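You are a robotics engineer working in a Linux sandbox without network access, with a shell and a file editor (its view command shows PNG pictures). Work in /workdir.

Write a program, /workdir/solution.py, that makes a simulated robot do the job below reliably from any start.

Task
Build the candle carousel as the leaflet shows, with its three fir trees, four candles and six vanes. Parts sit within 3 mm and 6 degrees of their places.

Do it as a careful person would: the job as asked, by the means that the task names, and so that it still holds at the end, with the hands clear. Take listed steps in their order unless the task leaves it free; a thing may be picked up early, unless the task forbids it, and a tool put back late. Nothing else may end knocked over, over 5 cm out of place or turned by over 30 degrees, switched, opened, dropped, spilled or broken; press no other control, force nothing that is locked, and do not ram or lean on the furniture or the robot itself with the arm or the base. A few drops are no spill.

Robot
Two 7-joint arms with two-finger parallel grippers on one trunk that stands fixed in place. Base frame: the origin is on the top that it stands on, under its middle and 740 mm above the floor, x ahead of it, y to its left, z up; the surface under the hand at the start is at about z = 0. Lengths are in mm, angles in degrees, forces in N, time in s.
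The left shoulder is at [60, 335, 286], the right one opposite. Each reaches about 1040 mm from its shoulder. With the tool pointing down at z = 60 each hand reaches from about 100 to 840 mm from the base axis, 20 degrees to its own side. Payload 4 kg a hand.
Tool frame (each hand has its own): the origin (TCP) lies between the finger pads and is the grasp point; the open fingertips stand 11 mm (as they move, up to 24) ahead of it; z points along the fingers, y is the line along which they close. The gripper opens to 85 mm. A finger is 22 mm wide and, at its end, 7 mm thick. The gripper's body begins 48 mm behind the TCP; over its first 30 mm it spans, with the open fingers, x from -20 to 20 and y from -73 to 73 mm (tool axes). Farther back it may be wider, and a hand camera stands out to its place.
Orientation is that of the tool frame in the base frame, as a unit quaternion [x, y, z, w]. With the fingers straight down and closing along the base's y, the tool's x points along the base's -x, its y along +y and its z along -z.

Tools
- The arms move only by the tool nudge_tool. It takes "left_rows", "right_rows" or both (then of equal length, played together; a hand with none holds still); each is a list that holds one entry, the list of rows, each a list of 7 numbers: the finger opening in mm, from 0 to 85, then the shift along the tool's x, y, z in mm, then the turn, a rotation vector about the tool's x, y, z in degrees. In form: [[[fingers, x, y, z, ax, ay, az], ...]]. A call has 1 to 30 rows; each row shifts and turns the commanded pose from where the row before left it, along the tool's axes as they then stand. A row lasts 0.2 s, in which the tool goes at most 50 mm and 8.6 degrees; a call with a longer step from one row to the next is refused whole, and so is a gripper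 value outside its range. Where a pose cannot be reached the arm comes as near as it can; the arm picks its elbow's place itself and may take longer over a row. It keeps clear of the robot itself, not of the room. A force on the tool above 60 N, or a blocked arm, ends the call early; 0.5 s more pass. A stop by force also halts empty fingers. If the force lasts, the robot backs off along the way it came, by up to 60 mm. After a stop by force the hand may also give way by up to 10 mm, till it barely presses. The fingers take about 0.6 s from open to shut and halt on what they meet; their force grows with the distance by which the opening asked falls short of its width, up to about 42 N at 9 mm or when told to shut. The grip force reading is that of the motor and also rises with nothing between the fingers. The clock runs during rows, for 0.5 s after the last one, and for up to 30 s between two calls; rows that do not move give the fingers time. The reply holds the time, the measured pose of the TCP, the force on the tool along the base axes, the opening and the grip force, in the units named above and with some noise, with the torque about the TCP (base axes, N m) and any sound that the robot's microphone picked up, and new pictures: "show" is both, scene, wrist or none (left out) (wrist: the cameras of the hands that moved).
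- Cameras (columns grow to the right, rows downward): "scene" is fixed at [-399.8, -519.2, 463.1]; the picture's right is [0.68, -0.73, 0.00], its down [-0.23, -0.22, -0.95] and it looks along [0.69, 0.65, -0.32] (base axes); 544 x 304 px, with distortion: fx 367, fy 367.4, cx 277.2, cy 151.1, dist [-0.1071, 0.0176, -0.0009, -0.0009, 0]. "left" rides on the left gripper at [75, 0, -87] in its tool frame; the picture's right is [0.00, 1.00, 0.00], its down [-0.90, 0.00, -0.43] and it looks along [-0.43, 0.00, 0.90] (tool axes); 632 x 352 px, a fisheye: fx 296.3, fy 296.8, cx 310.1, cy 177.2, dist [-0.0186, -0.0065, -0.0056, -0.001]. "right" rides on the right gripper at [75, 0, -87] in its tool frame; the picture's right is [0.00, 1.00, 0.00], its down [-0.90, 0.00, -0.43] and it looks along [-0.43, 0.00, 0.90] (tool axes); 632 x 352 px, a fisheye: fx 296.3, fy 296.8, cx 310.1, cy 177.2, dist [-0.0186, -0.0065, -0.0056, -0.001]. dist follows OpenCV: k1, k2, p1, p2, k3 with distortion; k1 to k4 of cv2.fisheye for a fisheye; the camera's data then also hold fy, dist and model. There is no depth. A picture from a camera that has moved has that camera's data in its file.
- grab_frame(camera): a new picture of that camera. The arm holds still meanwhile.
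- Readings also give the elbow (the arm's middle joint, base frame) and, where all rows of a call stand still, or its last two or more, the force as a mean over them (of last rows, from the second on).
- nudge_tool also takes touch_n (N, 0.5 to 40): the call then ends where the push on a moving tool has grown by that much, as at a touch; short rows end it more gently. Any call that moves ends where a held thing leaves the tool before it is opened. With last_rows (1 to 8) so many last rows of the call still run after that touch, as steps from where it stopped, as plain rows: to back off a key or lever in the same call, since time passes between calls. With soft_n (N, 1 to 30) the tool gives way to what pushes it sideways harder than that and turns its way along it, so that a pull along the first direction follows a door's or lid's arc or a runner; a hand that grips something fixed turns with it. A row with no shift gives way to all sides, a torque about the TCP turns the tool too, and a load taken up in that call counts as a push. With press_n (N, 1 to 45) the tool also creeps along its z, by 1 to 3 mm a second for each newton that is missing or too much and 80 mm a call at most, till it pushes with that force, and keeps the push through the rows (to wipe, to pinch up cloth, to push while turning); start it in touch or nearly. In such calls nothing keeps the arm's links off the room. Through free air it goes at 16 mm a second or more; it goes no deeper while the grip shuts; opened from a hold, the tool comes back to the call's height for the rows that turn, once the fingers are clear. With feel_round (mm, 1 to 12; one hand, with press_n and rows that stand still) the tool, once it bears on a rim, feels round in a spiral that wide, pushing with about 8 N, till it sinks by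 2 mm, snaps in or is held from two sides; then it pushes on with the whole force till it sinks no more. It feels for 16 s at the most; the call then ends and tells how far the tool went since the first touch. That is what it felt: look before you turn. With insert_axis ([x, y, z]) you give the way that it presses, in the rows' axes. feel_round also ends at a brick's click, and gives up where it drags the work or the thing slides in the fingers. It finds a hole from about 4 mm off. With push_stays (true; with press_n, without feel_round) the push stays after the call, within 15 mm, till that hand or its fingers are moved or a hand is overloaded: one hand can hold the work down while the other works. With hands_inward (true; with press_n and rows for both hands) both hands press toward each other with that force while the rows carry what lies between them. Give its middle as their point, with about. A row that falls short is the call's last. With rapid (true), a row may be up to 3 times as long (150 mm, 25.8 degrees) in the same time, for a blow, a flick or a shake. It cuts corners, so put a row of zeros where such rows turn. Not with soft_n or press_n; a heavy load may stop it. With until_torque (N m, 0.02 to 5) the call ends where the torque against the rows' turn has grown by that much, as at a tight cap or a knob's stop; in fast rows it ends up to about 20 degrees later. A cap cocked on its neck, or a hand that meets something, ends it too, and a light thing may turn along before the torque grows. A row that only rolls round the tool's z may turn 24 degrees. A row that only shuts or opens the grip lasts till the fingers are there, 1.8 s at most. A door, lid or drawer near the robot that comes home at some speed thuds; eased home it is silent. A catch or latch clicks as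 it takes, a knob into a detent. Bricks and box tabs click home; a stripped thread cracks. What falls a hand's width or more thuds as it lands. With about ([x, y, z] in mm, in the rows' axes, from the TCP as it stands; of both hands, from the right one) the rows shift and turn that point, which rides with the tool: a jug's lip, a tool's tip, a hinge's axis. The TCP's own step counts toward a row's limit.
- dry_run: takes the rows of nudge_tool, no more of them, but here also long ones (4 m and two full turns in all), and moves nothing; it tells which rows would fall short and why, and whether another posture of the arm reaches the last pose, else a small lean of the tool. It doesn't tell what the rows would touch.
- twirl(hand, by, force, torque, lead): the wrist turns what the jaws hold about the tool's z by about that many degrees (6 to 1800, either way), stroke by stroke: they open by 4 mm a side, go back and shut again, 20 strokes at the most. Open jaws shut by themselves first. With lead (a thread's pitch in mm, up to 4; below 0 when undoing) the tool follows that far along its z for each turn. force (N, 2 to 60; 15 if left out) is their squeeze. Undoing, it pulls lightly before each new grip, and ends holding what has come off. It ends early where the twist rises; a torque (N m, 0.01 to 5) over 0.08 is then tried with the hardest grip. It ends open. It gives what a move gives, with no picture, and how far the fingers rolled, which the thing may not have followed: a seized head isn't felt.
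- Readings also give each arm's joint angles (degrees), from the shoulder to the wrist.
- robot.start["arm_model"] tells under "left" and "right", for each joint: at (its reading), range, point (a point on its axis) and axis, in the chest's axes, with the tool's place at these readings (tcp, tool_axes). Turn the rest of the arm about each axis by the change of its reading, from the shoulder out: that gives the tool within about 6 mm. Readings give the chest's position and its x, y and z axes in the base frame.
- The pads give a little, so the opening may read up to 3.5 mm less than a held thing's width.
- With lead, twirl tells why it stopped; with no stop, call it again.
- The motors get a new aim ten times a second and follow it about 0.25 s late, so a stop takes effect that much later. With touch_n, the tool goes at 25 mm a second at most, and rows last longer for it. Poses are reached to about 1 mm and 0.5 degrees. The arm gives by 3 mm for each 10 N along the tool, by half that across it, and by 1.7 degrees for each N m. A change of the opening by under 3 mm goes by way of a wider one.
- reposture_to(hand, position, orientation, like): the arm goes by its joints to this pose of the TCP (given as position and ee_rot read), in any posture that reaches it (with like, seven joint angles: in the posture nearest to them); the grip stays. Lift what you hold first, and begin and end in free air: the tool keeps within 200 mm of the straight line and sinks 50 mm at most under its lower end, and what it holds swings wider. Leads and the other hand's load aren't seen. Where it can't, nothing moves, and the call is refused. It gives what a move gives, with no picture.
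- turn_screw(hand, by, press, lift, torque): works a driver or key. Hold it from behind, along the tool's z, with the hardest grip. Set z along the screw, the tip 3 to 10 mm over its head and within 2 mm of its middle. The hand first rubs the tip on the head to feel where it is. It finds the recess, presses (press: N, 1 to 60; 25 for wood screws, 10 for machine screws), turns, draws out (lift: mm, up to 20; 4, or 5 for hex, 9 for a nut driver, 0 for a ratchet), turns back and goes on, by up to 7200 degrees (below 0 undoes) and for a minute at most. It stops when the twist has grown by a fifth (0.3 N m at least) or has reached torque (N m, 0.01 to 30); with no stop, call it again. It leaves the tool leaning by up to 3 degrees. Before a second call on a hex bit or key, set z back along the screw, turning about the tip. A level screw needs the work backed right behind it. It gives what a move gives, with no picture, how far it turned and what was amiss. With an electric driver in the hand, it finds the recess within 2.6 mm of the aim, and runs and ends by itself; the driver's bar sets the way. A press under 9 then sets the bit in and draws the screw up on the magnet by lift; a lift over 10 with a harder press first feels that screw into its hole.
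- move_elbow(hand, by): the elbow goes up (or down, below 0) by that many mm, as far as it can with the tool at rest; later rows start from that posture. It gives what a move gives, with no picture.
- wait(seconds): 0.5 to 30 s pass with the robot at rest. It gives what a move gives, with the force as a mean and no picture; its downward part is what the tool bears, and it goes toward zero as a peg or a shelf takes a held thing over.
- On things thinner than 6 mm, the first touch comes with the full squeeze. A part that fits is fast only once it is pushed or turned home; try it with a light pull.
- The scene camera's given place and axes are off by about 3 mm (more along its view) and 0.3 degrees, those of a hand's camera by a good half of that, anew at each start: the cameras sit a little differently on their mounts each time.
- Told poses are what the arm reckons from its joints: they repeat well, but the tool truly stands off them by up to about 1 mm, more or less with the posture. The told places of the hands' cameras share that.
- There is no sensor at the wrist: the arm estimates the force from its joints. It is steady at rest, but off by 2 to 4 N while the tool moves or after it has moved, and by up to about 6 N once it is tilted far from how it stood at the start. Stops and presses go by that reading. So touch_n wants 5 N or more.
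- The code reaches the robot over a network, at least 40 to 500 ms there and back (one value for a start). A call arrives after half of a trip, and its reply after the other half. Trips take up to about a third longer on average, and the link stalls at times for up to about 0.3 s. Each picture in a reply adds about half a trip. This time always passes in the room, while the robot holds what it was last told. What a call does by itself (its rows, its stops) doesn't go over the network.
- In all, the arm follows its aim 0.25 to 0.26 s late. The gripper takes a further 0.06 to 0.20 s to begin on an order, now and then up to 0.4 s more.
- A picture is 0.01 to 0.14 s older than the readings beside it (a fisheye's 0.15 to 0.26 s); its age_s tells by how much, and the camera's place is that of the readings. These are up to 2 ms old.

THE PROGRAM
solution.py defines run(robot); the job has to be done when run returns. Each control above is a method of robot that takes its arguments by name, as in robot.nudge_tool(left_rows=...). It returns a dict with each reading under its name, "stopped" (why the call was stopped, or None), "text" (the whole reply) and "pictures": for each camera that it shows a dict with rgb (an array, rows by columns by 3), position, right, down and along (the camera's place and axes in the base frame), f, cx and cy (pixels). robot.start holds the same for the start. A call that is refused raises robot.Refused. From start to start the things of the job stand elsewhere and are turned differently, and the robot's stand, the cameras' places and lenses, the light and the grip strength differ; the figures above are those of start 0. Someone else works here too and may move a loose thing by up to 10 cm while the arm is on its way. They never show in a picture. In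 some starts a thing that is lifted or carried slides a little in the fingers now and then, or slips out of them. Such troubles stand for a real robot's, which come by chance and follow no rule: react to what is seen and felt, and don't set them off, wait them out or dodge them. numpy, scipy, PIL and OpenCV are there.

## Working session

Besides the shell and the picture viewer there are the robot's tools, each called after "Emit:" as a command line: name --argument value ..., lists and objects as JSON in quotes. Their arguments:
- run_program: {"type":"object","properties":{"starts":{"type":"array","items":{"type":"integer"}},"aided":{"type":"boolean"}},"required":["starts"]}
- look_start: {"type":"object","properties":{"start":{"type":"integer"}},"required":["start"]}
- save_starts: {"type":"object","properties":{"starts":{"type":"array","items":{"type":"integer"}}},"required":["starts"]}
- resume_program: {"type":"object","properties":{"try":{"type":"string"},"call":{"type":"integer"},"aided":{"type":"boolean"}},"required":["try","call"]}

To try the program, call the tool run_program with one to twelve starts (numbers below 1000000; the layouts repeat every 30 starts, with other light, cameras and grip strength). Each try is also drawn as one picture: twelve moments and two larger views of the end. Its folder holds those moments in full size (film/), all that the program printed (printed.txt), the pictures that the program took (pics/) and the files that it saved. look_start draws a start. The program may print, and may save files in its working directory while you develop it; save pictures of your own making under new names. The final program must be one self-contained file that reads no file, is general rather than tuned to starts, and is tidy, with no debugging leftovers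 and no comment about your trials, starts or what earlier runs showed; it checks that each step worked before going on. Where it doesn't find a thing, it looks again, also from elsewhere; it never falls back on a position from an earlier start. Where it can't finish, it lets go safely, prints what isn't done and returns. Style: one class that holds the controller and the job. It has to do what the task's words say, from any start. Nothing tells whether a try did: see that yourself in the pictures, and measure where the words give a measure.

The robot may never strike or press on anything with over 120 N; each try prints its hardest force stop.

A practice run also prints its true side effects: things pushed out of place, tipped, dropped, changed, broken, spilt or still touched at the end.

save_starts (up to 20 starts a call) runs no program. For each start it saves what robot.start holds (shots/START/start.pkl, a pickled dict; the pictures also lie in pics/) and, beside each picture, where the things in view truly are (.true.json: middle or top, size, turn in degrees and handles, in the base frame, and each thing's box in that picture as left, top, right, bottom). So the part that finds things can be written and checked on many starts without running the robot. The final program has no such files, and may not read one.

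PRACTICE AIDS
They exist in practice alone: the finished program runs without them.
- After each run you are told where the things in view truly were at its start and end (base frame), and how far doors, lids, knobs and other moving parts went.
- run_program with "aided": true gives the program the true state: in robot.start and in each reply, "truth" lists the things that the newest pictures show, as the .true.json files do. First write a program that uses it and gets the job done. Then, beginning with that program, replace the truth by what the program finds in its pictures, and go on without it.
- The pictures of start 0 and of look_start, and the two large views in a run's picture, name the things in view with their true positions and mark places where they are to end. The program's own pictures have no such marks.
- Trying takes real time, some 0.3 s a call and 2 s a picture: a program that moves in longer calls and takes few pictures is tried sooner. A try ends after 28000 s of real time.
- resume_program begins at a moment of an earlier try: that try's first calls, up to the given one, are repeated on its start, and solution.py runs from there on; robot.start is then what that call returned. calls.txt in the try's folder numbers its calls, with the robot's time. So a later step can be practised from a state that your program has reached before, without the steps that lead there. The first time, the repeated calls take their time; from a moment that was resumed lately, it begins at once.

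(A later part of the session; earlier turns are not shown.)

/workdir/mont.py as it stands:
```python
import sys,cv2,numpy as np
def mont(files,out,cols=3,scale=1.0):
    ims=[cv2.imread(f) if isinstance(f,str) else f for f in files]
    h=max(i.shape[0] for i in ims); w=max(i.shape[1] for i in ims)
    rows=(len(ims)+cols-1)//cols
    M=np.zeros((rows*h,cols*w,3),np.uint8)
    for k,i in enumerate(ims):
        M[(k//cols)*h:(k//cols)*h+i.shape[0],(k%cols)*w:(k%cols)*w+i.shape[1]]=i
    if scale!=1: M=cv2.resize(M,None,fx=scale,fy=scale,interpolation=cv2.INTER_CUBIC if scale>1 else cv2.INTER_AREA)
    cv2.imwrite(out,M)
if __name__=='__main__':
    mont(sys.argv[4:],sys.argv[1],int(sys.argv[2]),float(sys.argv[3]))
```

View /workdir/v/m0.png

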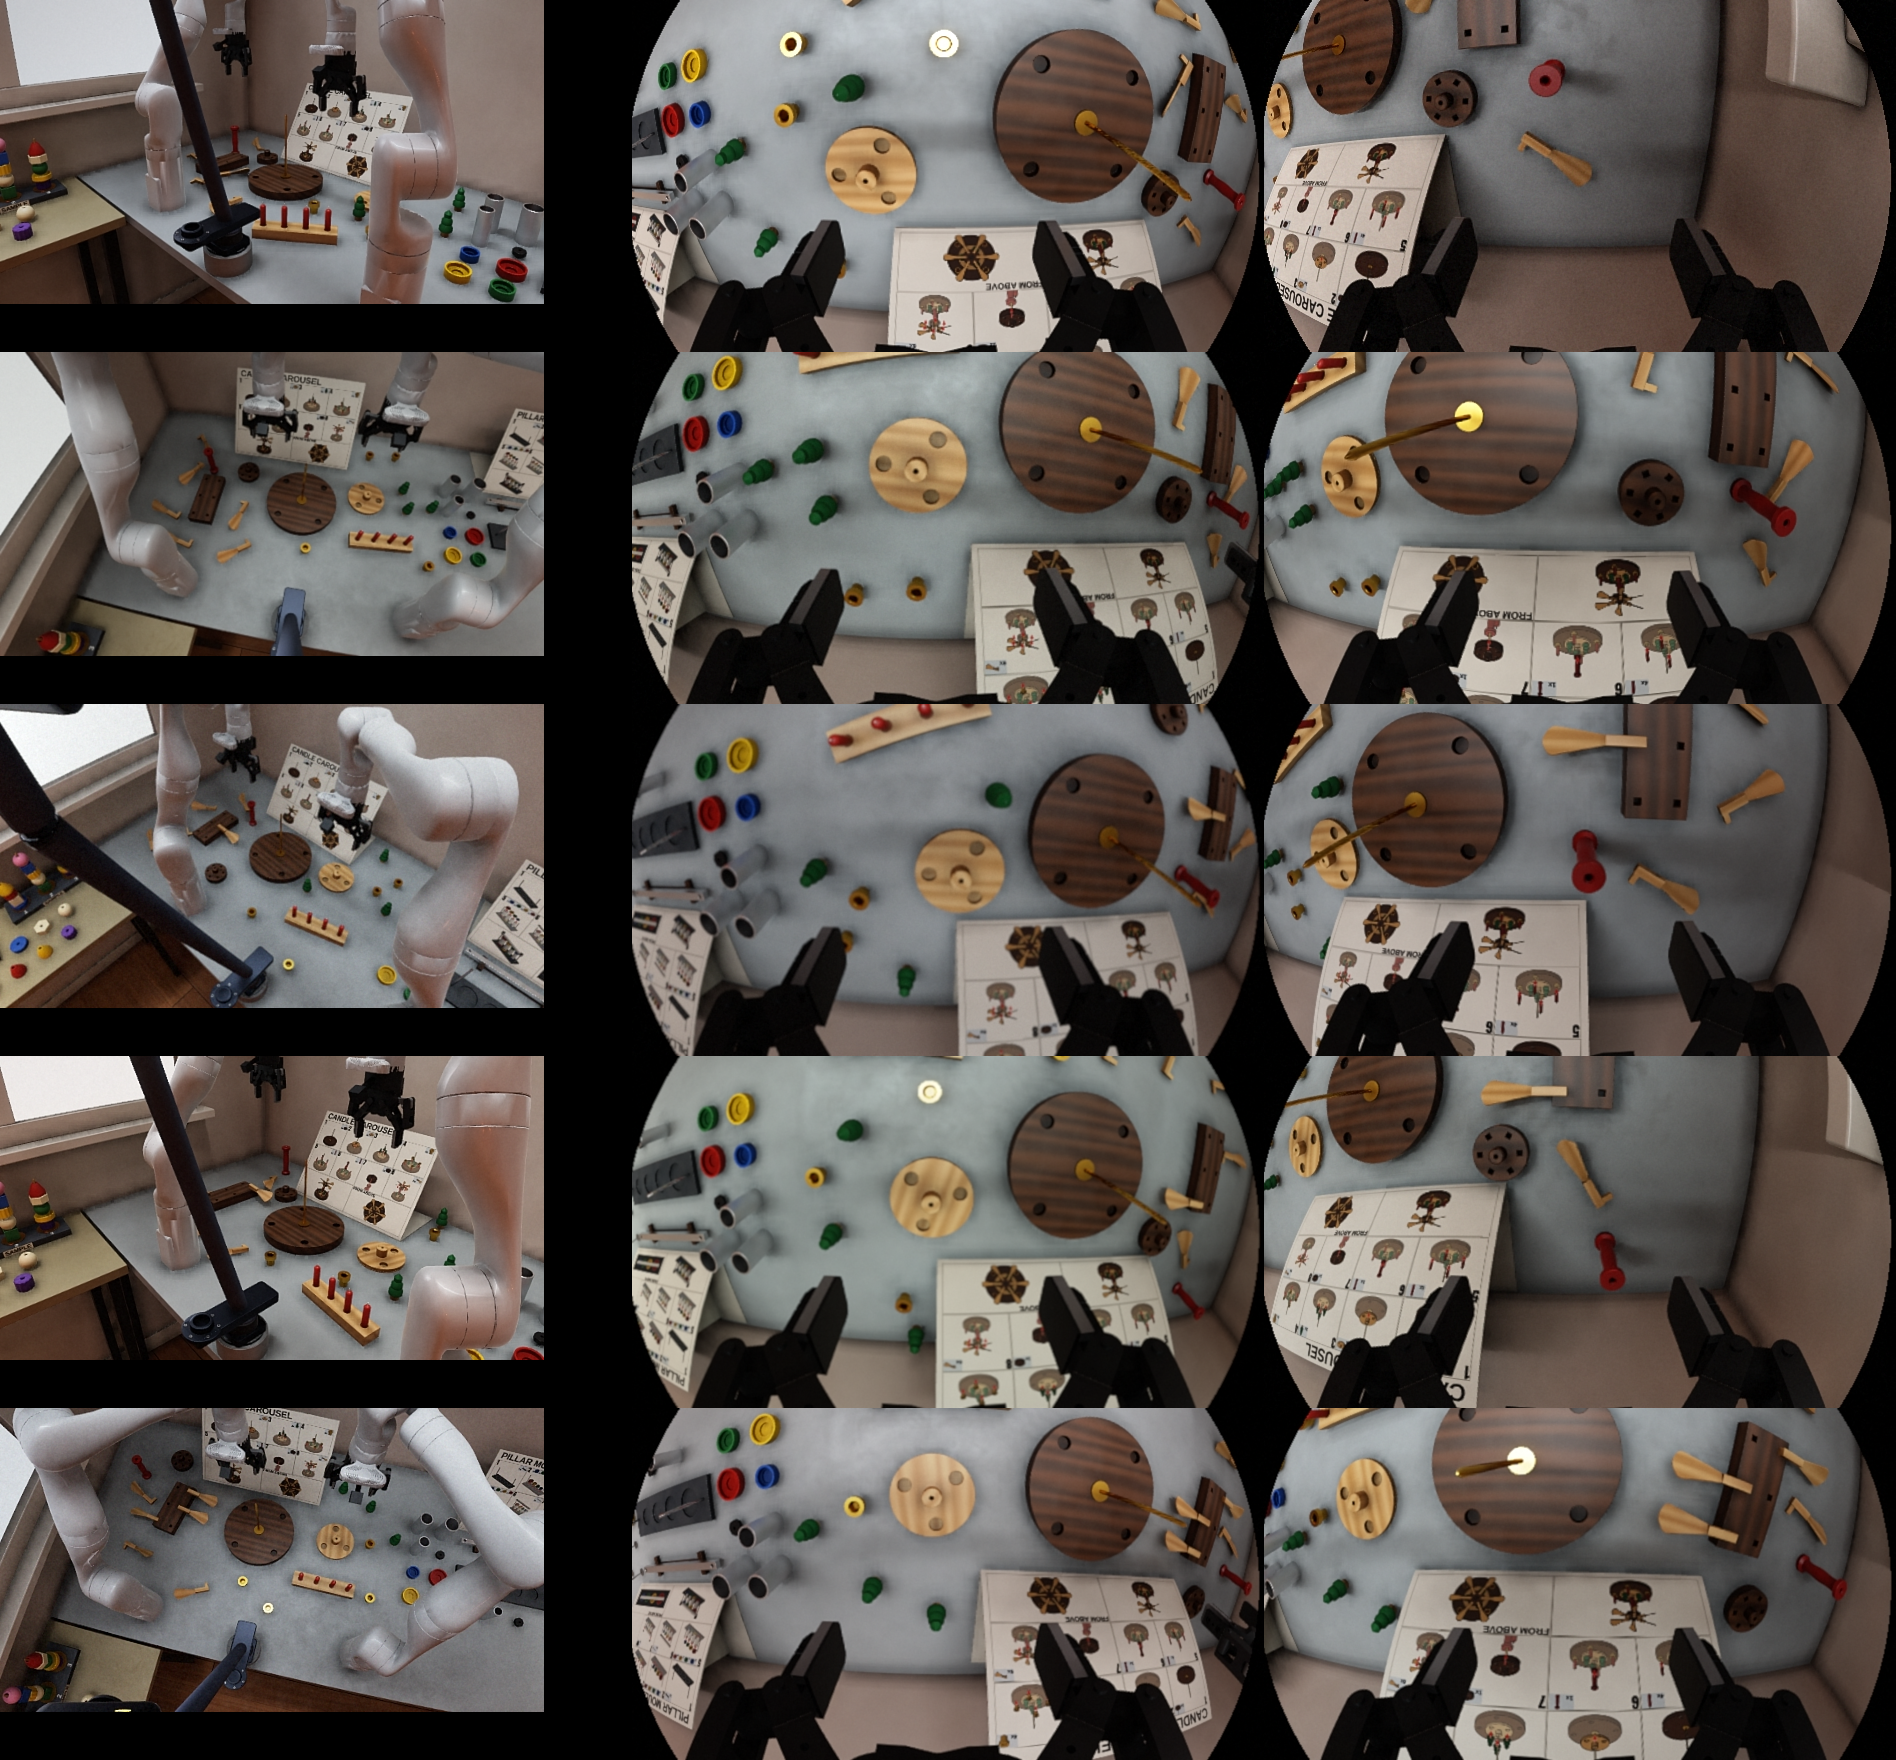

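```bash
cd /workdir; python3 -c "
from mont import mont
mont([f'shots/{s}/pics/000_scene.png' for s in range(5,30)],f'v/ms.png',4,0.92)
"; grep -h -o '"name": "fan vane[^}]*' shots/*/pics/000_left.true.json | cut -c1-140
```

```text
"name": "fan vane", "centre": [196.0, 352.0, 11.0], "size": [110.0, 34.0, 35.0], "yaw": -94.0, "tilt": 82, "foot_top_z": [-13.0, 35.0], "box
"name": "fan vane", "centre": [181.0, 393.0, 11.0], "size": [110.0, 34.0, 35.0], "yaw": 78.0, "tilt": 82, "foot_top_z": [-13.0, 35.0], "box"
"name": "fan vane", "centre": [460.0, 302.0, 11.0], "size": [110.0, 34.0, 35.0], "yaw": 74.0, "tilt": 82, "foot_top_z": [-13.0, 35.0], "box"
"name": "fan vane", "centre": [520.0, 431.0, 11.0], "size": [110.0, 34.0, 35.0], "yaw": 2.0, "tilt": 82, "foot_top_z": [-13.0, 35.0], "box":
"name": "fan vane", "centre": [151.0, 242.0, 11.0], "size": [110.0, 34.0, 35.0], "yaw": -13.0, "tilt": 82, "foot_top_z": [-13.0, 35.0], "box
"name": "fan vane", "centre": [184.0, 71.0, 11.0], "size": [110.0, 34.0, 35.0], "yaw": -90.0, "tilt": 82, "foot_top_z": [-13.0, 35.0], "box"
"name": "fan vane", "centre": [274.0, 405.0, 29.0], "size": [110.0, 34.0, 35.0], "yaw": 87.0, "tilt": 3, "foot_top_z": [9.0, 50.0], "box": [
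"name": "fan vane", "centre": [167.0, 479.0, 11.0], "size": [110.0, 34.0, 35.0], "yaw": 161.0, "tilt": 82, "foot_top_z": [-13.0, 35.0], "box
"name": "fan vane", "centre": [596.0, 508.0, 11.0], "size": [110.0, 34.0, 35.0], "yaw": -20.0, "tilt": 82, "foot_top_z": [-13.0, 35.0], "box
"name": "fan vane", "centre": [166.0, 531.0, 11.0], "size": [110.0, 34.0, 35.0], "yaw": 123.0, "tilt": 82, "foot_top_z": [-13.0, 35.0], "box
"name": "fan vane", "centre": [82.0, 623.0, 11.0], "size": [110.0, 34.0, 35.0], "yaw": -124.0, "tilt": 82, "foot_top_z": [-13.0, 35.0], "box
"name": "fan vane", "centre": [109.0, 531.0, 11.0], "size": [110.0, 34.0, 35.0], "yaw": -156.0, "tilt": 82, "foot_top_z": [-13.0, 35.0], "bo
"name": "fan vane", "centre": [265.0, 639.0, 11.0], "size": [110.0, 34.0, 35.0], "yaw": 67.0, "tilt": 82, "foot_top_z": [-13.0, 35.0], "box"
"name": "fan vane", "centre": [150.0, 472.0, 11.0], "size": [110.0, 34.0, 35.0], "yaw": 14.0, "tilt": 82, "foot_top_z": [-13.0, 35.0], "box"
"name": "fan vane", "centre": [137.0, 443.0, 11.0], "size": [110.0, 34.0, 35.0], "yaw": 16.0, "tilt": 82, "foot_top_z": [-13.0, 35.0], "box"
"name": "fan vane", "centre": [215.0, 581.0, 29.0], "size": [110.0, 34.0, 35.0], "yaw": 92.0, "tilt": 3, "foot_top_z": [9.0, 50.0], "box": [
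"name": "fan vane", "centre": [214.0, 558.0, 11.0], "size": [110.0, 34.0, 35.0], "yaw": -173.0, "tilt": 82, "foot_top_z": [-13.0, 35.0], "bo
"name": "fan vane", "centre": [200.0, 258.0, 11.0], "size": [110.0, 34.0, 35.0], "yaw": 132.0, "tilt": 82, "foot_top_z": [-13.0, 35.0], "box
"name": "fan vane", "centre": [145.0, -62.0, 11.0], "size": [110.0, 34.0, 35.0], "yaw": 115.0, "tilt": 82, "foot_top_z": [-13.0, 35.0], "box
"name": "fan vane", "centre": [325.0, 512.0, 11.0], "size": [110.0, 34.0, 35.0], "yaw": 94.0, "tilt": 82, "foot_top_z": [-13.0, 35.0], "box"
"name": "fan vane", "centre": [146.0, 979.0, 11.0], "size": [110.0, 34.0, 35.0], "yaw": 170.0, "tilt": 82, "foot_top_z": [-13.0, 35.0], "box
"name": "fan vane", "centre": [137.0, 205.0, 11.0], "size": [110.0, 34.0, 35.0], "yaw": 108.0, "tilt": 82, "foot_top_z": [-13.0, 35.0], "box
"name": "fan vane", "centre": [266.0, 399.0, 11.0], "size": [110.0, 34.0, 35.0], "yaw": 164.0, "tilt": 82, "foot_top_z": [-13.0, 35.0], "box
"name": "fan vane", "centre": [147.0, 481.0, 11.0], "size": [110.0, 34.0, 35.0], "yaw": -138.0, "tilt": 82, "foot_top_z": [-13.0, 35.0], "bo
"name": "fan vane", "centre": [318.0, 650.0, 11.0], "size": [110.0, 34.0, 35.0], "yaw": 89.0, "tilt": 82, "foot_top_z": [-13.0, 35.0], "box"
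"name": "fan vane", "centre": [347.0, 430.0, 29.0], "size": [110.0, 34.0, 35.0], "yaw": 79.0, "tilt": 3, "foot_top_z": [9.0, 50.0], "box": [
"name": "fan vane", "centre": [189.0, 404.0, 11.0], "size": [110.0, 34.0, 35.0], "yaw": 49.0, "tilt": 82, "foot_top_z": [-13.0, 35.0], "box"
"name": "fan vane", "centre": [185.0, 700.0, 11.0], "size": [110.0, 34.0, 35.0], "yaw": 56.0, "tilt": 82, "foot_top_z": [-13.0, 35.0], "box"
"name": "fan vane", "centre": [73.0, 537.0, 11.0], "size": [110.0, 34.0, 35.0], "yaw": -40.0, "tilt": 82, "foot_top_z": [-13.0, 35.0], "box"
"name": "fan vane", "centre": [172.0, 280.0, 11.0], "size": [110.0, 34.0, 35.0], "yaw": -135.0, "tilt": 82, "foot_top_z": [-13.0, 35.0], "bo
"name": "fan vane", "centre": [230.0, 450.0, 11.0], "size": [110.0, 34.0, 35.0], "yaw": 180.0, "tilt": 82, "foot_top_z": [-13.0, 35.0], "box
```

View /workdir/v/ms.png

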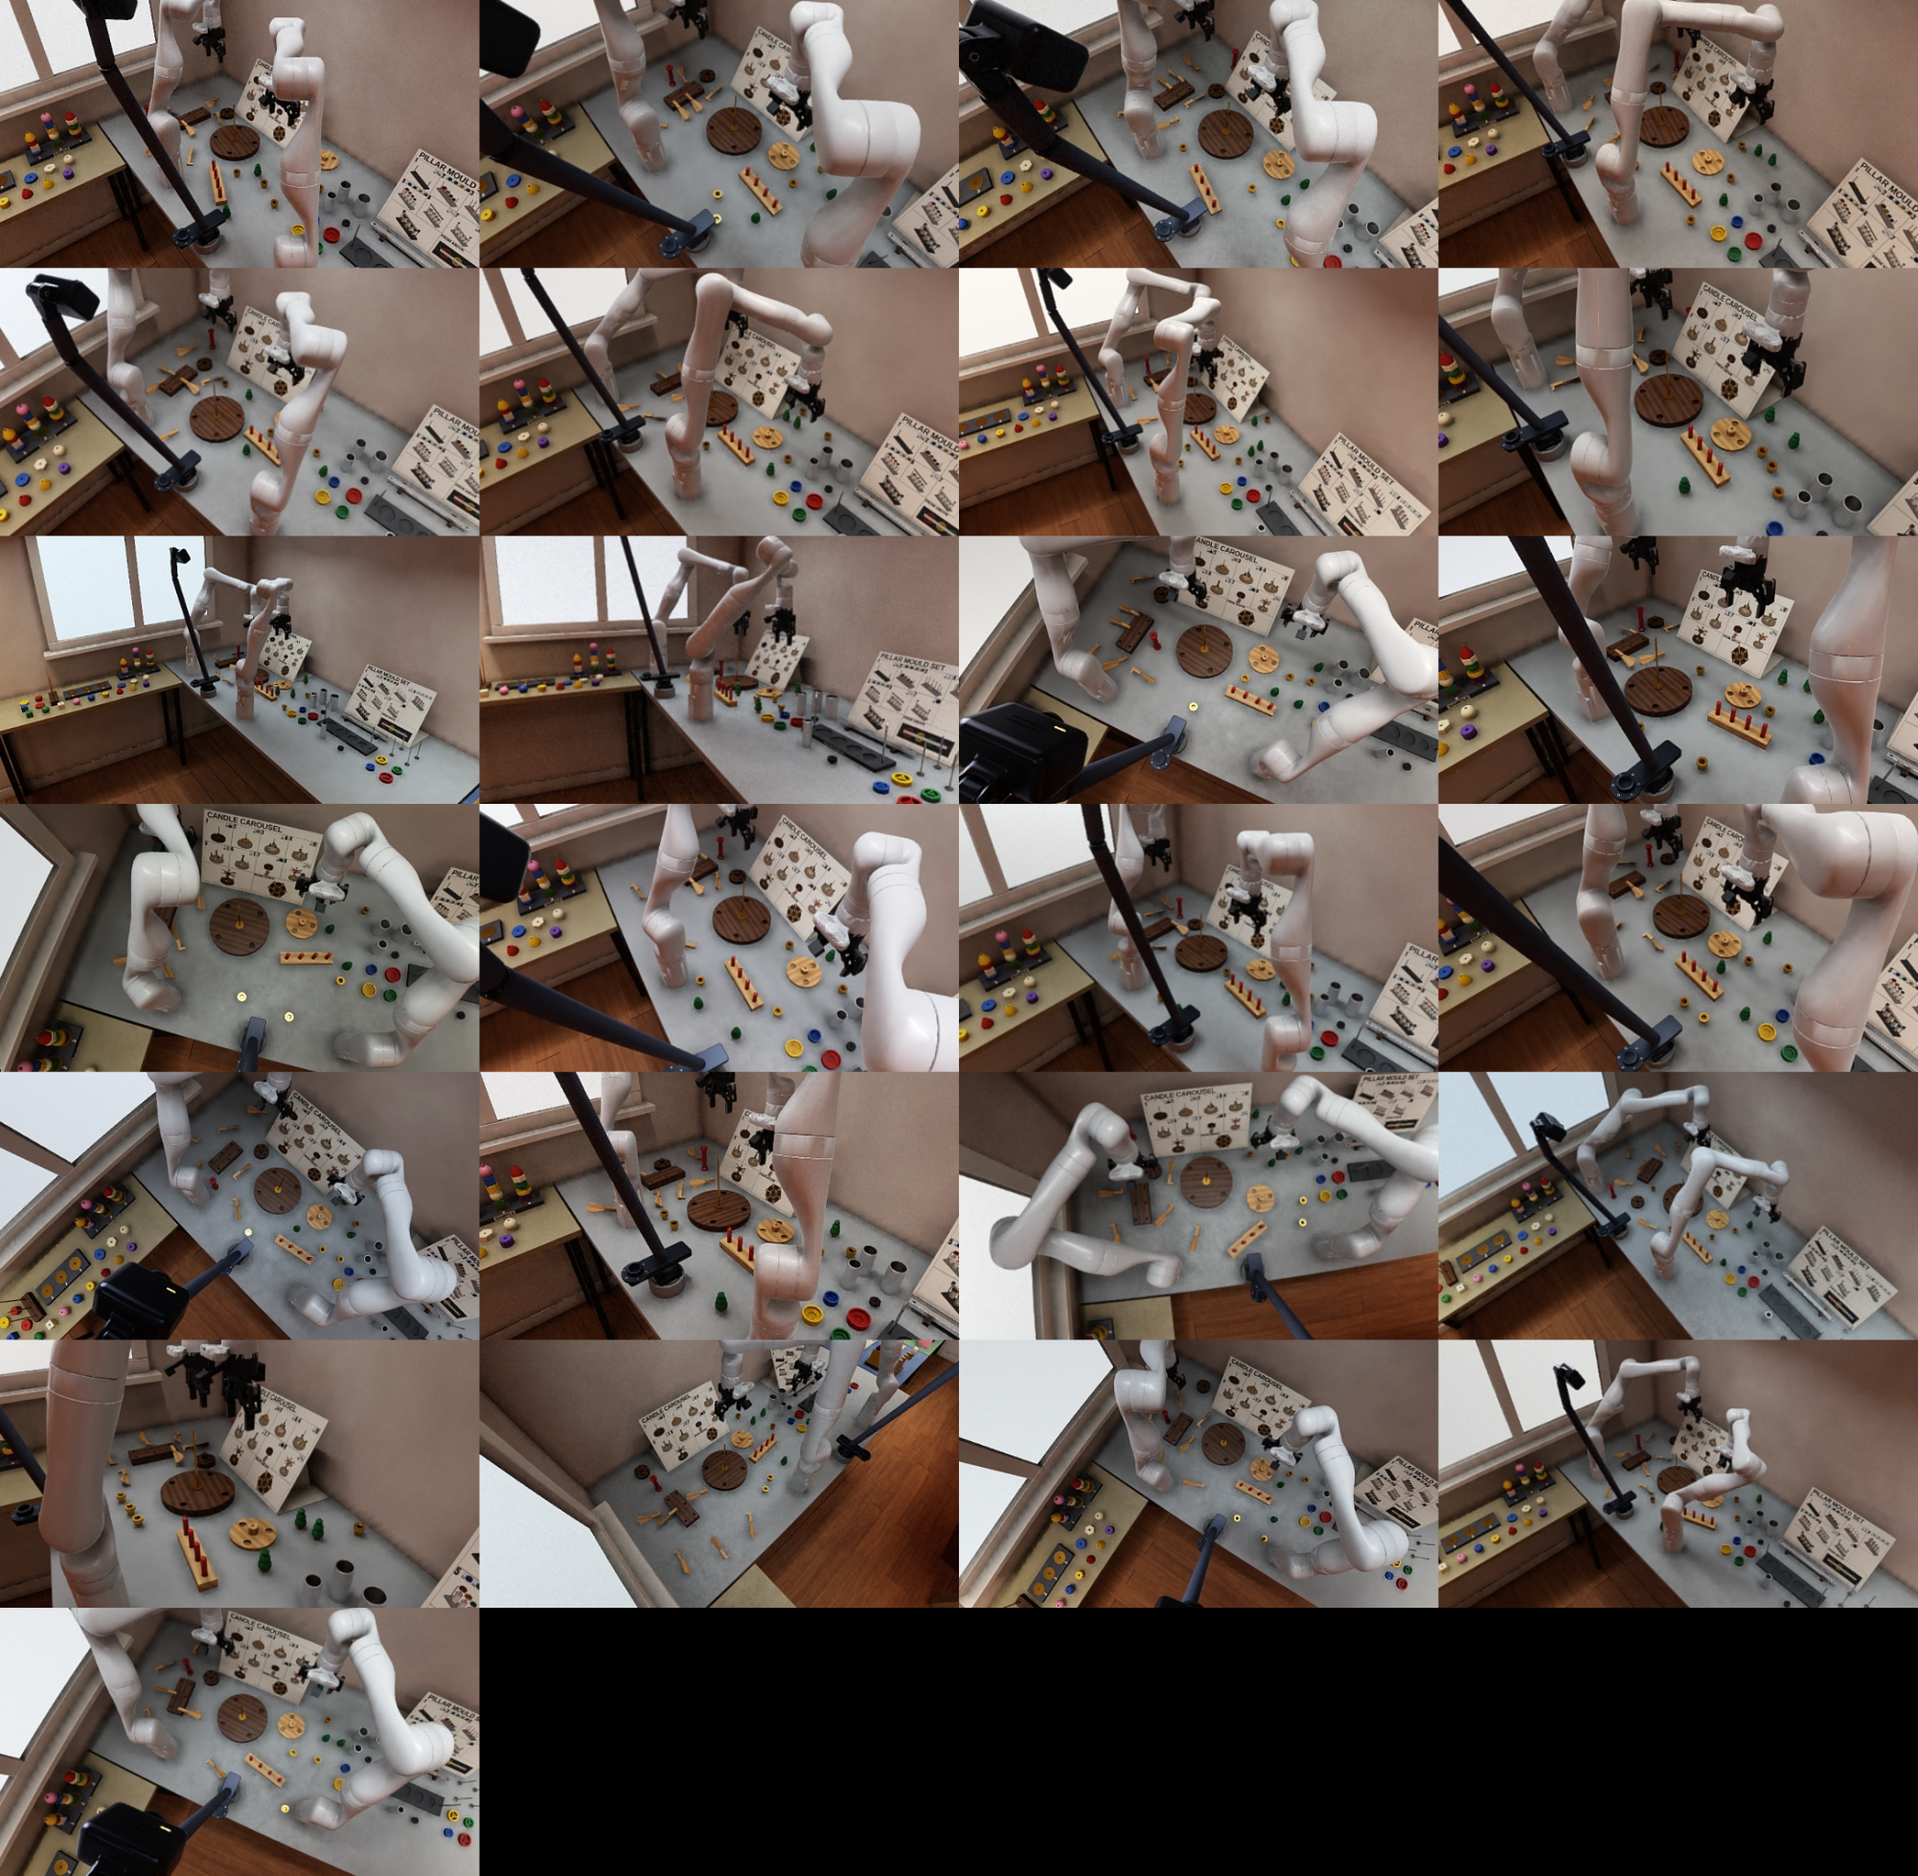

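```bash
cd /workdir; cat > lib0.py <<'E'
import numpy as np, cv2, time, pickle
from scipy.spatial.transform import Rotation as Rot
DOWN=np.diag([-1.,1.,-1.])
def Rz(a): return Rot.from_euler('z',a,degrees=True).as_matrix()
def Ry(a): return Rot.from_euler('y',a,degrees=True).as_matrix()
def Rx(a): return Rot.from_euler('x',a,degrees=True).as_matrix()
CAMP=np.array([75.,0,-87]); CAMA=np.array([-0.4305,0,0.9026])
class Ex:
    def __init__(s,robot):
        s.r=robot; s.last=robot.start; s.grip={h:85. for h in('left','right')}; s.shots=[]
    def pose(s,h):
        return np.array(s.last[h+'_position'],float),Rot.from_quat(s.last[h+'_ee_rot']).as_matrix()
    def rows(s,h,p,R,step=45,turn=8,start=None):
        p0,R0=start or s.pose(h)
        rv=Rot.from_matrix(R0.T@R).as_rotvec(degrees=True)
        n=int(max(1,np.ceil(np.linalg.norm(p-p0)/step),np.ceil(np.linalg.norm(rv)/turn)))
        out=[];Rc=R0
        for i in range(n):
            out.append([float(s.grip[h])]+list(map(float,Rc.T@(p-p0)/n))+list(map(float,rv/n)))
            Rc=Rc@Rot.from_rotvec(rv/n,degrees=True).as_matrix()
        return out
    def go(s,h,p,R=None,step=45,turn=8,still=0,**kw):
        p=np.array(p,float)
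        if R is None: R=s.pose(h)[1]
        rows=s.rows(h,p,R,step,turn)+[[float(s.grip[h]),0,0,0,0,0,0]]*still
        t=time.time();c=s.last['clock']
        for i in range(0,len(rows),30):
            s.last=s.r.nudge_tool(**{h+'_rows':[rows[i:i+30]]},**kw)
            if s.last['stopped']: break
        q,Q=s.pose(h)
        print('go',h,p.round(1),'err',(q-p).round(1),'%.2f'%np.degrees(Rot.from_matrix(Q.T@R).magnitude()),'F',s.last[h+'_force'],'gap',s.last[h+'_finger_gap'],'J',s.last[h+'_joint angles'],s.last['stopped'],'rows',len(rows),'dt %.1f sim %.1f'%(time.time()-t,s.last['clock']-c))
        return s.last
    def fingers(s,h,g,n=1):
        s.grip[h]=g
        s.last=s.r.nudge_tool(**{h+'_rows':[[[float(g),0,0,0,0,0,0]]*n]})
        print('fingers',h,g,s.last[h+'_finger_gap'],s.last[h+'_grasp_force'],s.last[h+'_position'],s.last[h+'_force'],s.last['stopped'])
    def snap(s,h,name=''):
        r=s.r.grab_frame(camera=h)
        pic=r['pictures'][h]; pic['name']=name; pic['hand']=h
        if h!='scene': pic['tcp']=s.pose(h)
        pic['truth']=r.get('truth')
        s.shots.append(pic); return r
    def look(s,h,pt,dist,yaw=0,pitch=0,name=''):
        """pitch: view direction from the vertical"""
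        R=Rz(yaw)@Ry(-(pitch-25.5))@DOWN
        p=np.array(pt,float)-R@(CAMP+CAMA*dist)
        s.go(h,p,R,still=1); return s.snap(h,name)
    def save(s): pickle.dump(s.shots,open('shots.pkl','wb'))
E
cat > body.py <<'E'
def run(robot):
    e=Ex(robot)
    print(robot.start.get('truth'))
    # start 1: leaflet in front of the left hand
    e.go('right',[400,-330,330])
    h='left'
    e.go(h,[400,100,380])
    r=e.look(h,[620,60,170],330,0,55,'leaf')
    print(r['text'],r.keys())
    print(e.last['text'])
    for z,x in((290,690),(200,640)):
        for y in(180,60,-60):
            e.look(h,[x,y,z],200,0,50,'leaf')
    for y in(-60,60,180):
        e.look(h,[570,y,100],300,0,20,'leaf')
    e.save()
E
cat lib0.py body.py > solution.py
python3 - <<'E'
import pickle,numpy as np,cv2
d=pickle.load(open('/workdir/shots/1/start.pkl','rb'))
def ray(p,uv):
    K=np.array([[p['f'],0,p['cx']],[0,p['fy'],p['cy']],[0,0,1]])
    uv=np.array(uv,float).reshape(-1,1,2)
    n=(cv2.fisheye.undistortPoints if p['model']=='fisheye' else cv2.undistortPoints)(uv,K,p['dist'])[0,0]
    v=p['right']*n[0]+p['down']*n[1]+p['along']; return v/np.linalg.norm(v)
p=d['pictures']['left']
for uv in[(133,195),(433,200)]:
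    v=ray(p,uv); print(p['position']-v*p['position'][2]/v[2])
p=d['pictures']['scene']
for uv in[(238,16),(365,27)]:
    v=ray(p,uv)
    for z in (250,300,350): print(p['position']+v*(z-p['position'][2])/v[2])
E
```

```text
[ 553.66591577 -130.77707754    0.        ]
[559.90535895 302.31293935   0.        ]
[718.29849008 292.13817642 250.        ]
[645.69319254 267.09902556 300.        ]
[573.08789499 242.0598747  350.        ]
[ 739.20210241 -130.52078447  250.        ]
[ 664.72907681 -117.79555355  300.        ]
[ 590.25605122 -105.07032262  350.        ]
```

Emit:
run_program --starts '[1]' --aided true

```text
start 1: the program ran to its end; ended at 31 s after 22 calls; force stops 0; side effects: none; picture: runs/003_start1/film.png
truly, at the start (base frame, mm): carousel base middle [379.0, 22.0, 112.0], turned -93.0 degrees; carousel turntable middle [439.0, -194.0, 17.0], turned -97.0 degrees; wooden fir tree middle [409.0, -330.0, 35.0], turned 135.0 degrees; wooden fir tree middle [488.0, -320.0, 35.0], turned -69.0 degrees; wooden fir tree middle [430.0, -414.0, 35.0], turned 109.0 degrees; brass candle socket middle [222.0, -387.0, 15.0], turned 166.0 degrees; small red candle middle [275.0, -166.0, 47.0], turned -87.0 degrees; brass candle socket middle [620.0, -202.0, 15.0], turned -57.0 degrees; small red candle middle [278.0, -216.0, 47.0], turned -87.0 degrees; brass candle socket middle [218.0, -13.0, 15.0], turned 1.0 degrees; small red candle middle [281.0, -266.0, 47.0], turned -87.0 degrees; brass candle socket middle [634.0, -300.0, 15.0], turned -172.0 degrees; small red candle middle [284.0, -316.0, 47.0], turned -87.0 degrees; turned column middle [466.0, 353.0, 55.0], turned 78.0 degrees; fan hub middle [472.0, 224.0, 21.0],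 turned 83.0 degrees; fan vane middle [181.0, 393.0, 11.0], turned 78.0 degrees
truly, at the end (base frame, mm): carousel base middle [379.0, 22.0, 112.0], turned -93.0 degrees; carousel turntable middle [439.0, -194.0, 17.0], turned -97.0 degrees; wooden fir tree middle [409.0, -330.0, 35.0], turned 135.0 degrees; wooden fir tree middle [488.0, -320.0, 35.0], turned -69.0 degrees; wooden fir tree middle [430.0, -414.0, 35.0], turned 109.0 degrees; brass candle socket middle [222.0, -387.0, 15.0], turned 166.0 degrees; small red candle middle [275.0, -166.0, 47.0], turned -87.0 degrees; brass candle socket middle [620.0, -202.0, 15.0], turned -57.0 degrees; small red candle middle [278.0, -216.0, 47.0], turned -87.0 degrees; brass candle socket middle [218.0, -13.0, 15.0], turned 1.0 degrees; small red candle middle [281.0, -266.0, 47.0], turned -87.0 degrees; brass candle socket middle [634.0, -300.0, 15.0], turned -172.0 degrees; small red candle middle [284.0, -316.0, 47.0], turned -87.0 degrees; turned column middle [466.0, 353.0, 55.0], turned 78.0 degrees; fan hub middle [472.0, 224.0, 21.0], turned 83.0 degrees; fan vane middle [181.0, 393.0, 11.0], turned 78.0 degrees
.3, 1.4, -0.8] gap 85.1 J [2.6, 17.9, -44.9, 76.9, 12.6, 90.0, 134.0] None rows 4 dt 1.0 sim 1.8
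go left [457.8  60.  320.5] err [0.3 0.2 0. ] 0.48 F [0.4, -0.7, -1.8] gap 85.1 J [14.5, 13.7, -40.6, 99.4, 38.6, 57.6, 109.4] None rows 5 dt 1.0 sim 1.9
taken dict_keys(['stopped', 'text', 'taken', 'truth', 'pictures'])
clock: 5.4
left_position: [458.1, 60.2, 320.5]
left_ee_rot: [0.0, 0.968, 0.002, 0.251]
left_force: [0.4, -0.7, -1.8]
left_wrist_torque: [0.06, 0.0, 0.01]
left_finger_gap: 85.1
left_grasp_force: 0.1
left_joint angles: [14.5, 13.7, -40.6, 99.4, 38.6, 57.6, 109.4]
left_elbow: [154.0, 313.0, 696.0]
right_position: [399.7, -329.9, 329.6]
right_ee_rot: [0.0, 1.0, 0.0, 0.001]
right_force: [-0.5, 0.0, -2.2]
right_wrist_torque: [-0.04, -0.14, 0.09]
right_finger_gap: 85.1
right_grasp_force: 0.1
right_joint angles: [-37.9, 7.2, -42.4, 96.7, 5.0, 78.0, 174.6]
right_elbow: [94.0, -365.0, 703.9]
left joints allow a turn about the tool's z of: [70.0, -290.0]
chest position: [-0.1, -0.1, 285.9]
chest axes: [[1.0, 0.0, 0.0], [0.0, 1.0, 0.0], [0.0, 0.0, 1.0]]
head pan, tilt: [10.2, 59.8]
go left [641.1 180.  370.5] err [-0.5 -0.3  1.3] 0.32 F [2.4, 1.0, 1.0] gap 85.1 J [-4.1, 27.0, -38.3, 70.4, 30.2, 67.0, 145.2] None rows 6 dt 2.2 sim 3.5
go left [641.1  60.  370.5] err [ 0.3  0.8 -1. ] 0.23 F [0.8, -1.4, -0.9] gap 85.1 J [13.7, 34.2, -35.3, 58.4, 36.0, 74.6, 134.8] None rows 4 dt 1.6 sim 3.1
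go left [641.1 -60.  370.5] err [-0.2 -0.2 -0.4] 0.16 F [-0.4, 1.7, -1.4] gap 85.1 J [31.8, 45.9, -31.2, 34.9, 40.7, 86.3, 131.9] None rows 4 dt 1.0 sim 2.3
go left [591.1 180.  280.5] err [0.3 0.7 1.6] 0.13 F [0.3, -0.9, -1.2] gap 85.1 J [-5.1, 23.5, -36.3, 92.0, 32.2, 50.1, 136.9] None rows 7 dt 1.6 sim 3.2
go left [591.1  60.  280.5] err [-0.2 -0.7 -1.2] 0.19 F [1.3, 1.3, -1.2] gap 85.1 J [13.3, 30.5, -33.5, 81.2, 38.2, 58.4, 123.1] None rows 4 dt 1.3 sim 2.5
go left [591.1 -60.  280.5] err [-0.4  0.5  0.5] 0.21 F [0.3, 0.1, -0.9] gap 85.1 J [29.2, 40.1, -30.9, 63.7, 41.7, 68.5, 117.0] None rows 4 dt 1.0 sim 2.3
go left [533.7 -60.  288.1] err [0.2 0.5 0.4] 0.16 F [1.4, 0.2, -0.4] gap 85.1 J [29.2, 54.0, -36.9, 30.2, 25.4, 104.2, 132.1] None rows 5 dt 1.2 sim 2.7
go left [533.7  60.  288.1] err [ 0.2 -0.5 -0.4] 0.16 F [1.0, 1.0, -0.9] gap 85.1 J [11.6, 42.9, -39.8, 55.3, 22.2, 93.2, 136.6] None rows 4 dt 1.4 sim 3.1
go left [533.7 180.  288.1] err [-0.6  0.1 -0.2] 0.16 F [2.3, -0.1, 0.0] gap 85.1 J [-5.5, 36.7, -43.3, 67.9, 21.3, 88.6, 146.1] None rows 4 dt 1.2 sim 2.4
```

```bash
cd /workdir; ls runs/003_start1 runs/003_start1/pics; python3 - <<'E'
import pickle,cv2
from mont import mont
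S=pickle.load(open('runs/003_start1/shots.pkl','rb'))
ims=[cv2.cvtColor(s['rgb'][::-1,::-1].copy(),cv2.COLOR_RGB2BGR) for s in S]
mont(ims[:1]+ims[1:7]+ims[8:9],'v/leaf.png',2,1.5)
E
head -c 1500 runs/003_start1/calls.txt
```

```text
runs/003_start1:
calls.txt
film
film.png
pics
printed.txt
shots.pkl
solution.py

runs/003_start1/pics:
000_left.json
000_left.png
000_right.json
000_right.png
000_scene.json
000_scene.png
005_left.json
005_left.png
007_left.json
007_left.png
010_left.json
010_left.png
012_left.json
012_left.png
015_left.json
015_left.png
017_left.json
017_left.png
019_left.json
019_left.png
022_left.json
022_left.png
025_left.json
025_left.png
027_left.json
027_left.png
1 1.7 s nudge_tool
2 3.5 s nudge_tool
3 5.4 s nudge_tool
4 5.8 s grab_frame
5 8.9 s nudge_tool
6 9.3 s grab_frame
7 12.0 s nudge_tool
8 12.4 s grab_frame
9 14.3 s nudge_tool
10 14.8 s grab_frame
11 17.5 s nudge_tool
12 18.1 s grab_frame
13 20.0 s nudge_tool
14 20.4 s grab_frame
15 22.3 s nudge_tool
16 22.8 s grab_frame
17 25.0 s nudge_tool
18 25.4 s grab_frame
19 28.1 s nudge_tool
20 28.5 s grab_frame
21 30.5 s nudge_tool
22 30.9 s grab_frame
```

View /workdir/v/leaf.png

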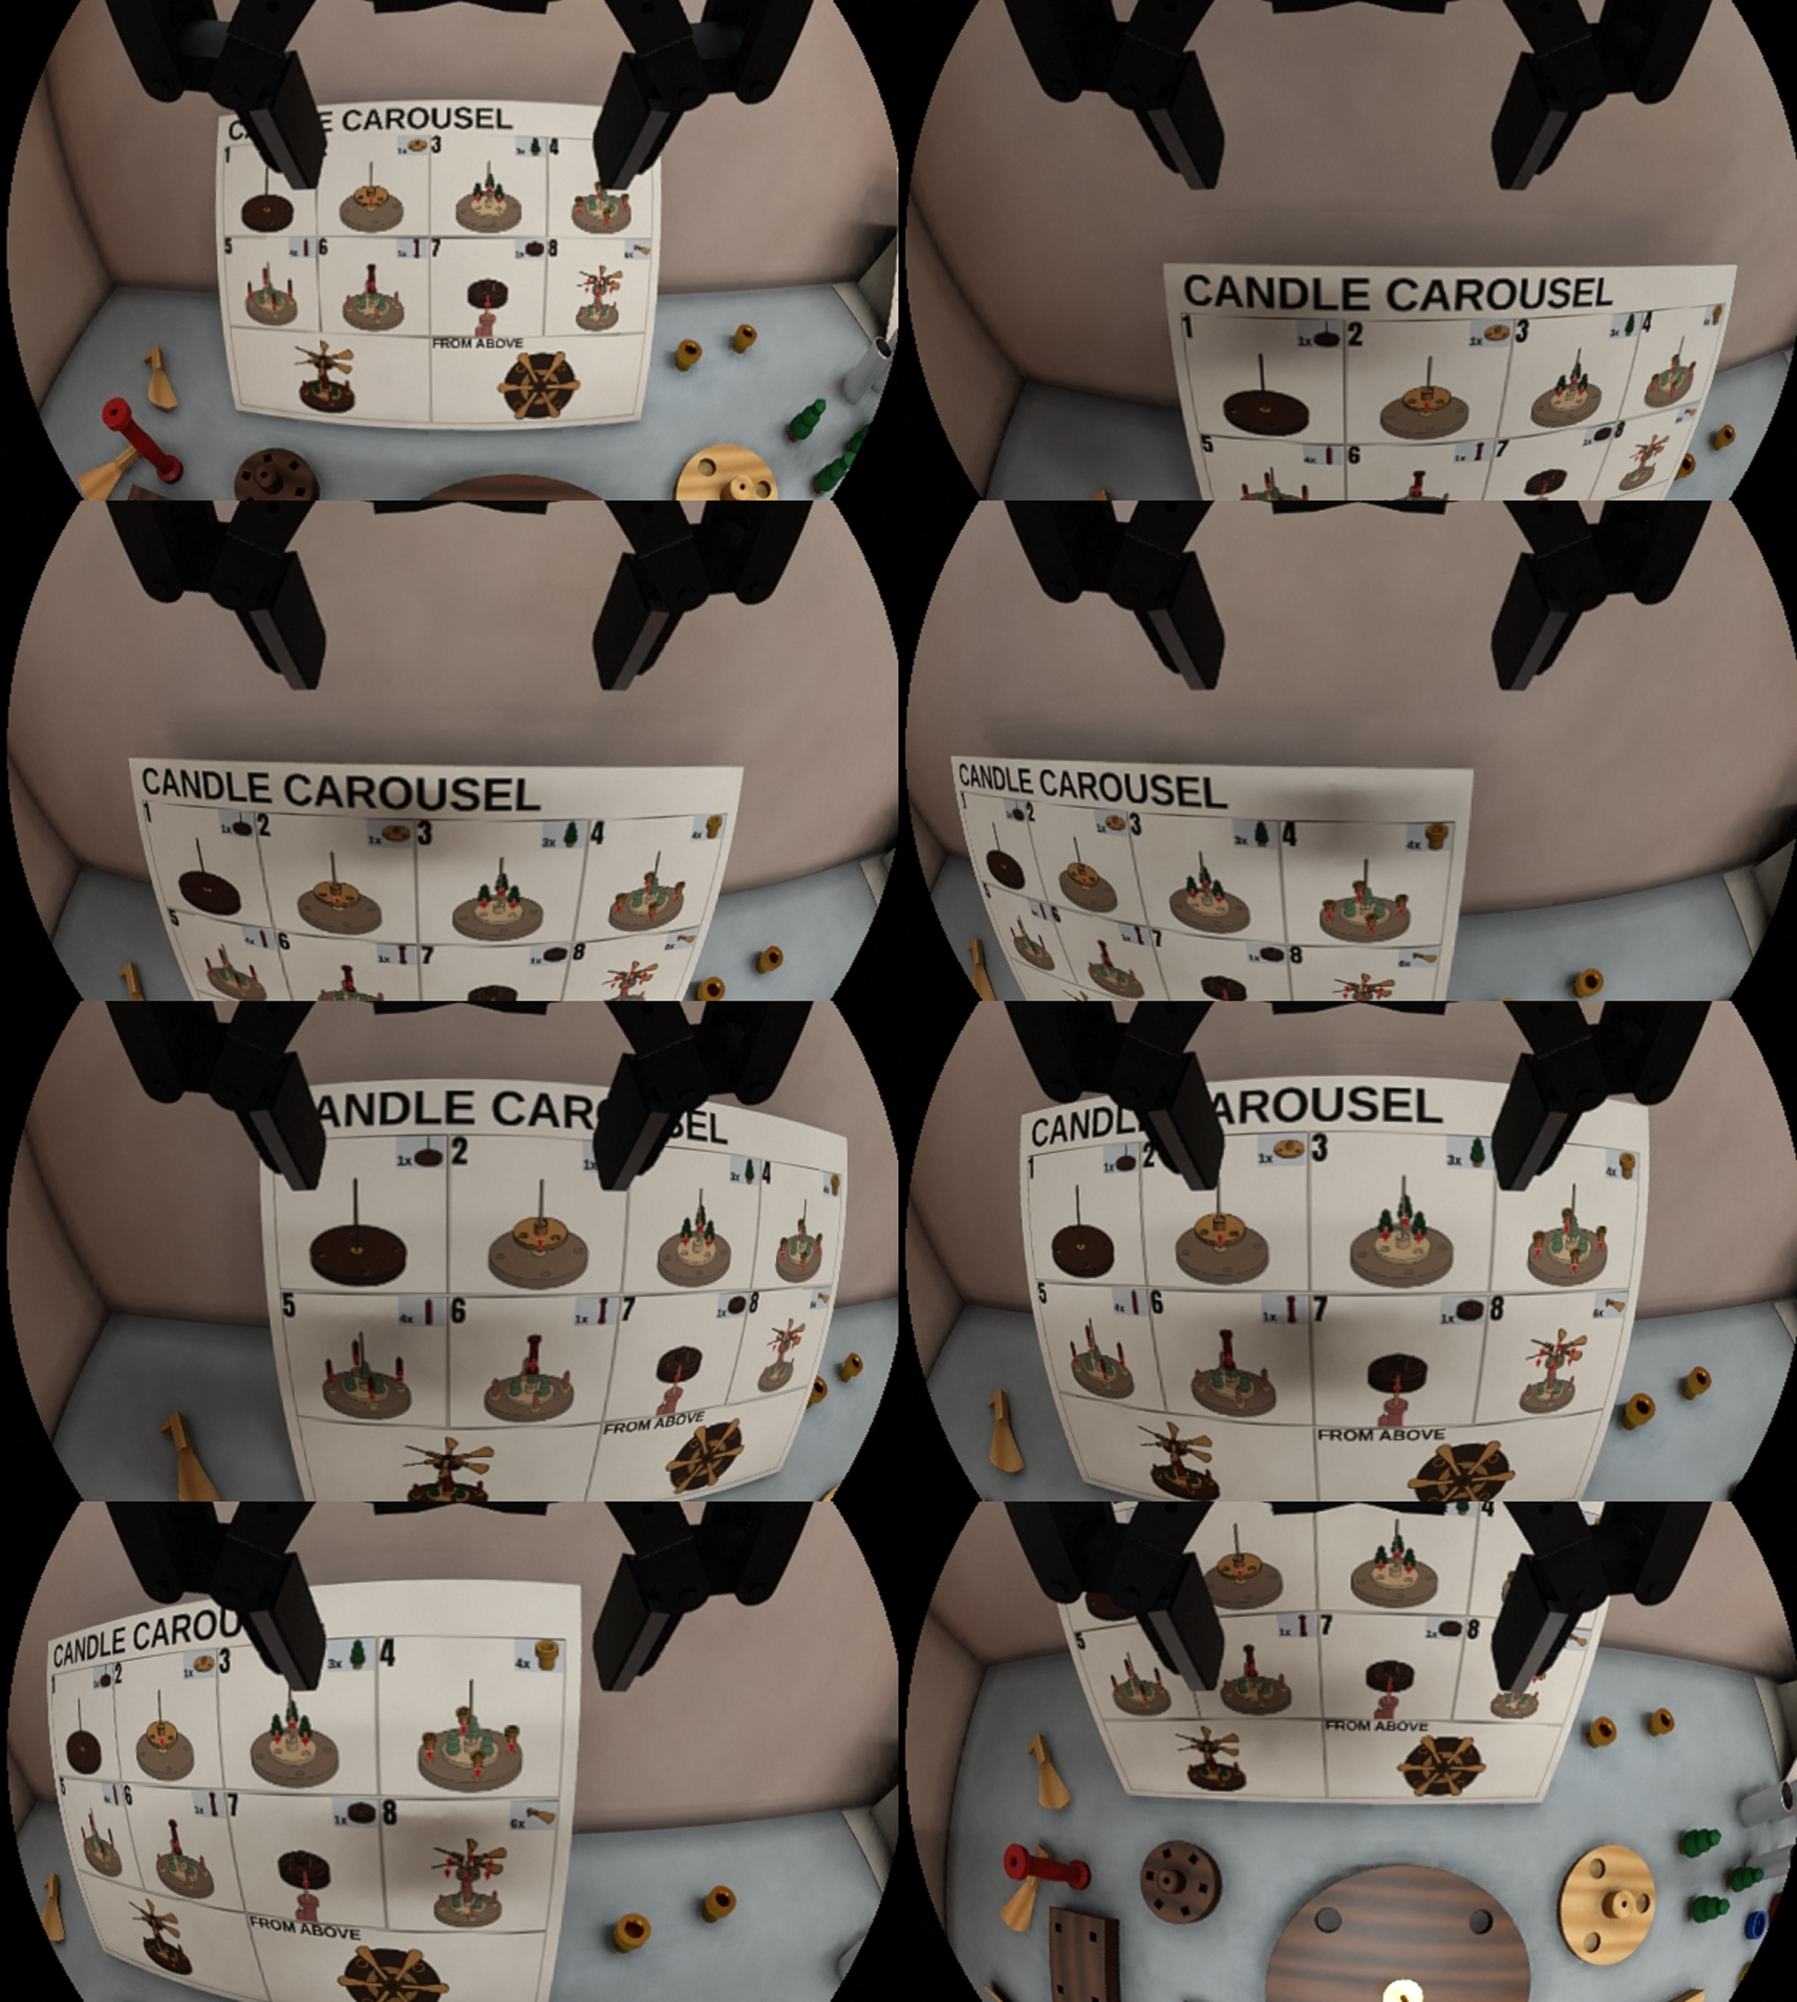

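```bash
cd /workdir; cat > body.py <<'E'
def run(robot):
    e=Ex(robot)
    T={}
    for t in robot.start['truth']['things'] if isinstance(robot.start['truth'],dict) else robot.start['truth']: T.setdefault(t['name'].split()[-1],[]).append(np.array(t['centre']))
    print(T)
    def up(h): 
        p=e.pose(h)[0]; e.go(h,[p[0],p[1],300])
    def views(h,name,pt,vs):
        e.go(h,[pt[0],pt[1],300],DOWN)
        for d,yaw,pitch in vs: e.look(h,pt,d,yaw,pitch,name)
        up(h)
    e.go('left',[400,400,330])
    h='right'
    views(h,'turntable',T['turntable'][0],[(190,0,5),(190,0,30),(190,50,30),(190,40,50)])
    views(h,'tree',T['tree'][1],[(190,0,5),(170,0,30),(170,0,60)])
    views(h,'socket',T['socket'][3],[(170,0,5),(150,0,30),(160,20,55)])
    views(h,'candle',T['candle'][0],[(190,40,5),(175,60,30),(175,110,55)])
    b=T['base'][0]
    e.go(h,[b[0],b[1],330],DOWN)
    for d,yaw,pitch in[(170,0,5),(160,0,30),(160,60,30),(170,60,60)]: e.look(h,[b[0],b[1],224],d,yaw,pitch,'spindle')
    e.go(h,[400,-330,330],DOWN)
    h='left'
    views(h,'column',T['column'][0],[(210,0,5),(200,0,30),(190,0,60),(190,0,75)])
    views(h,'hub',T['hub'][0],[(170,0,5),(160,0,30),(170,0,55),(190,0,70)])
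    views(h,'vane',T['vane'][0],[(170,0,5),(160,0,30),(170,0,55),(170,-50,50),(170,-100,50),(170,-140,50)])
    e.save()
E
cat lib0.py body.py > solution.py
```

```text
(no output)
```

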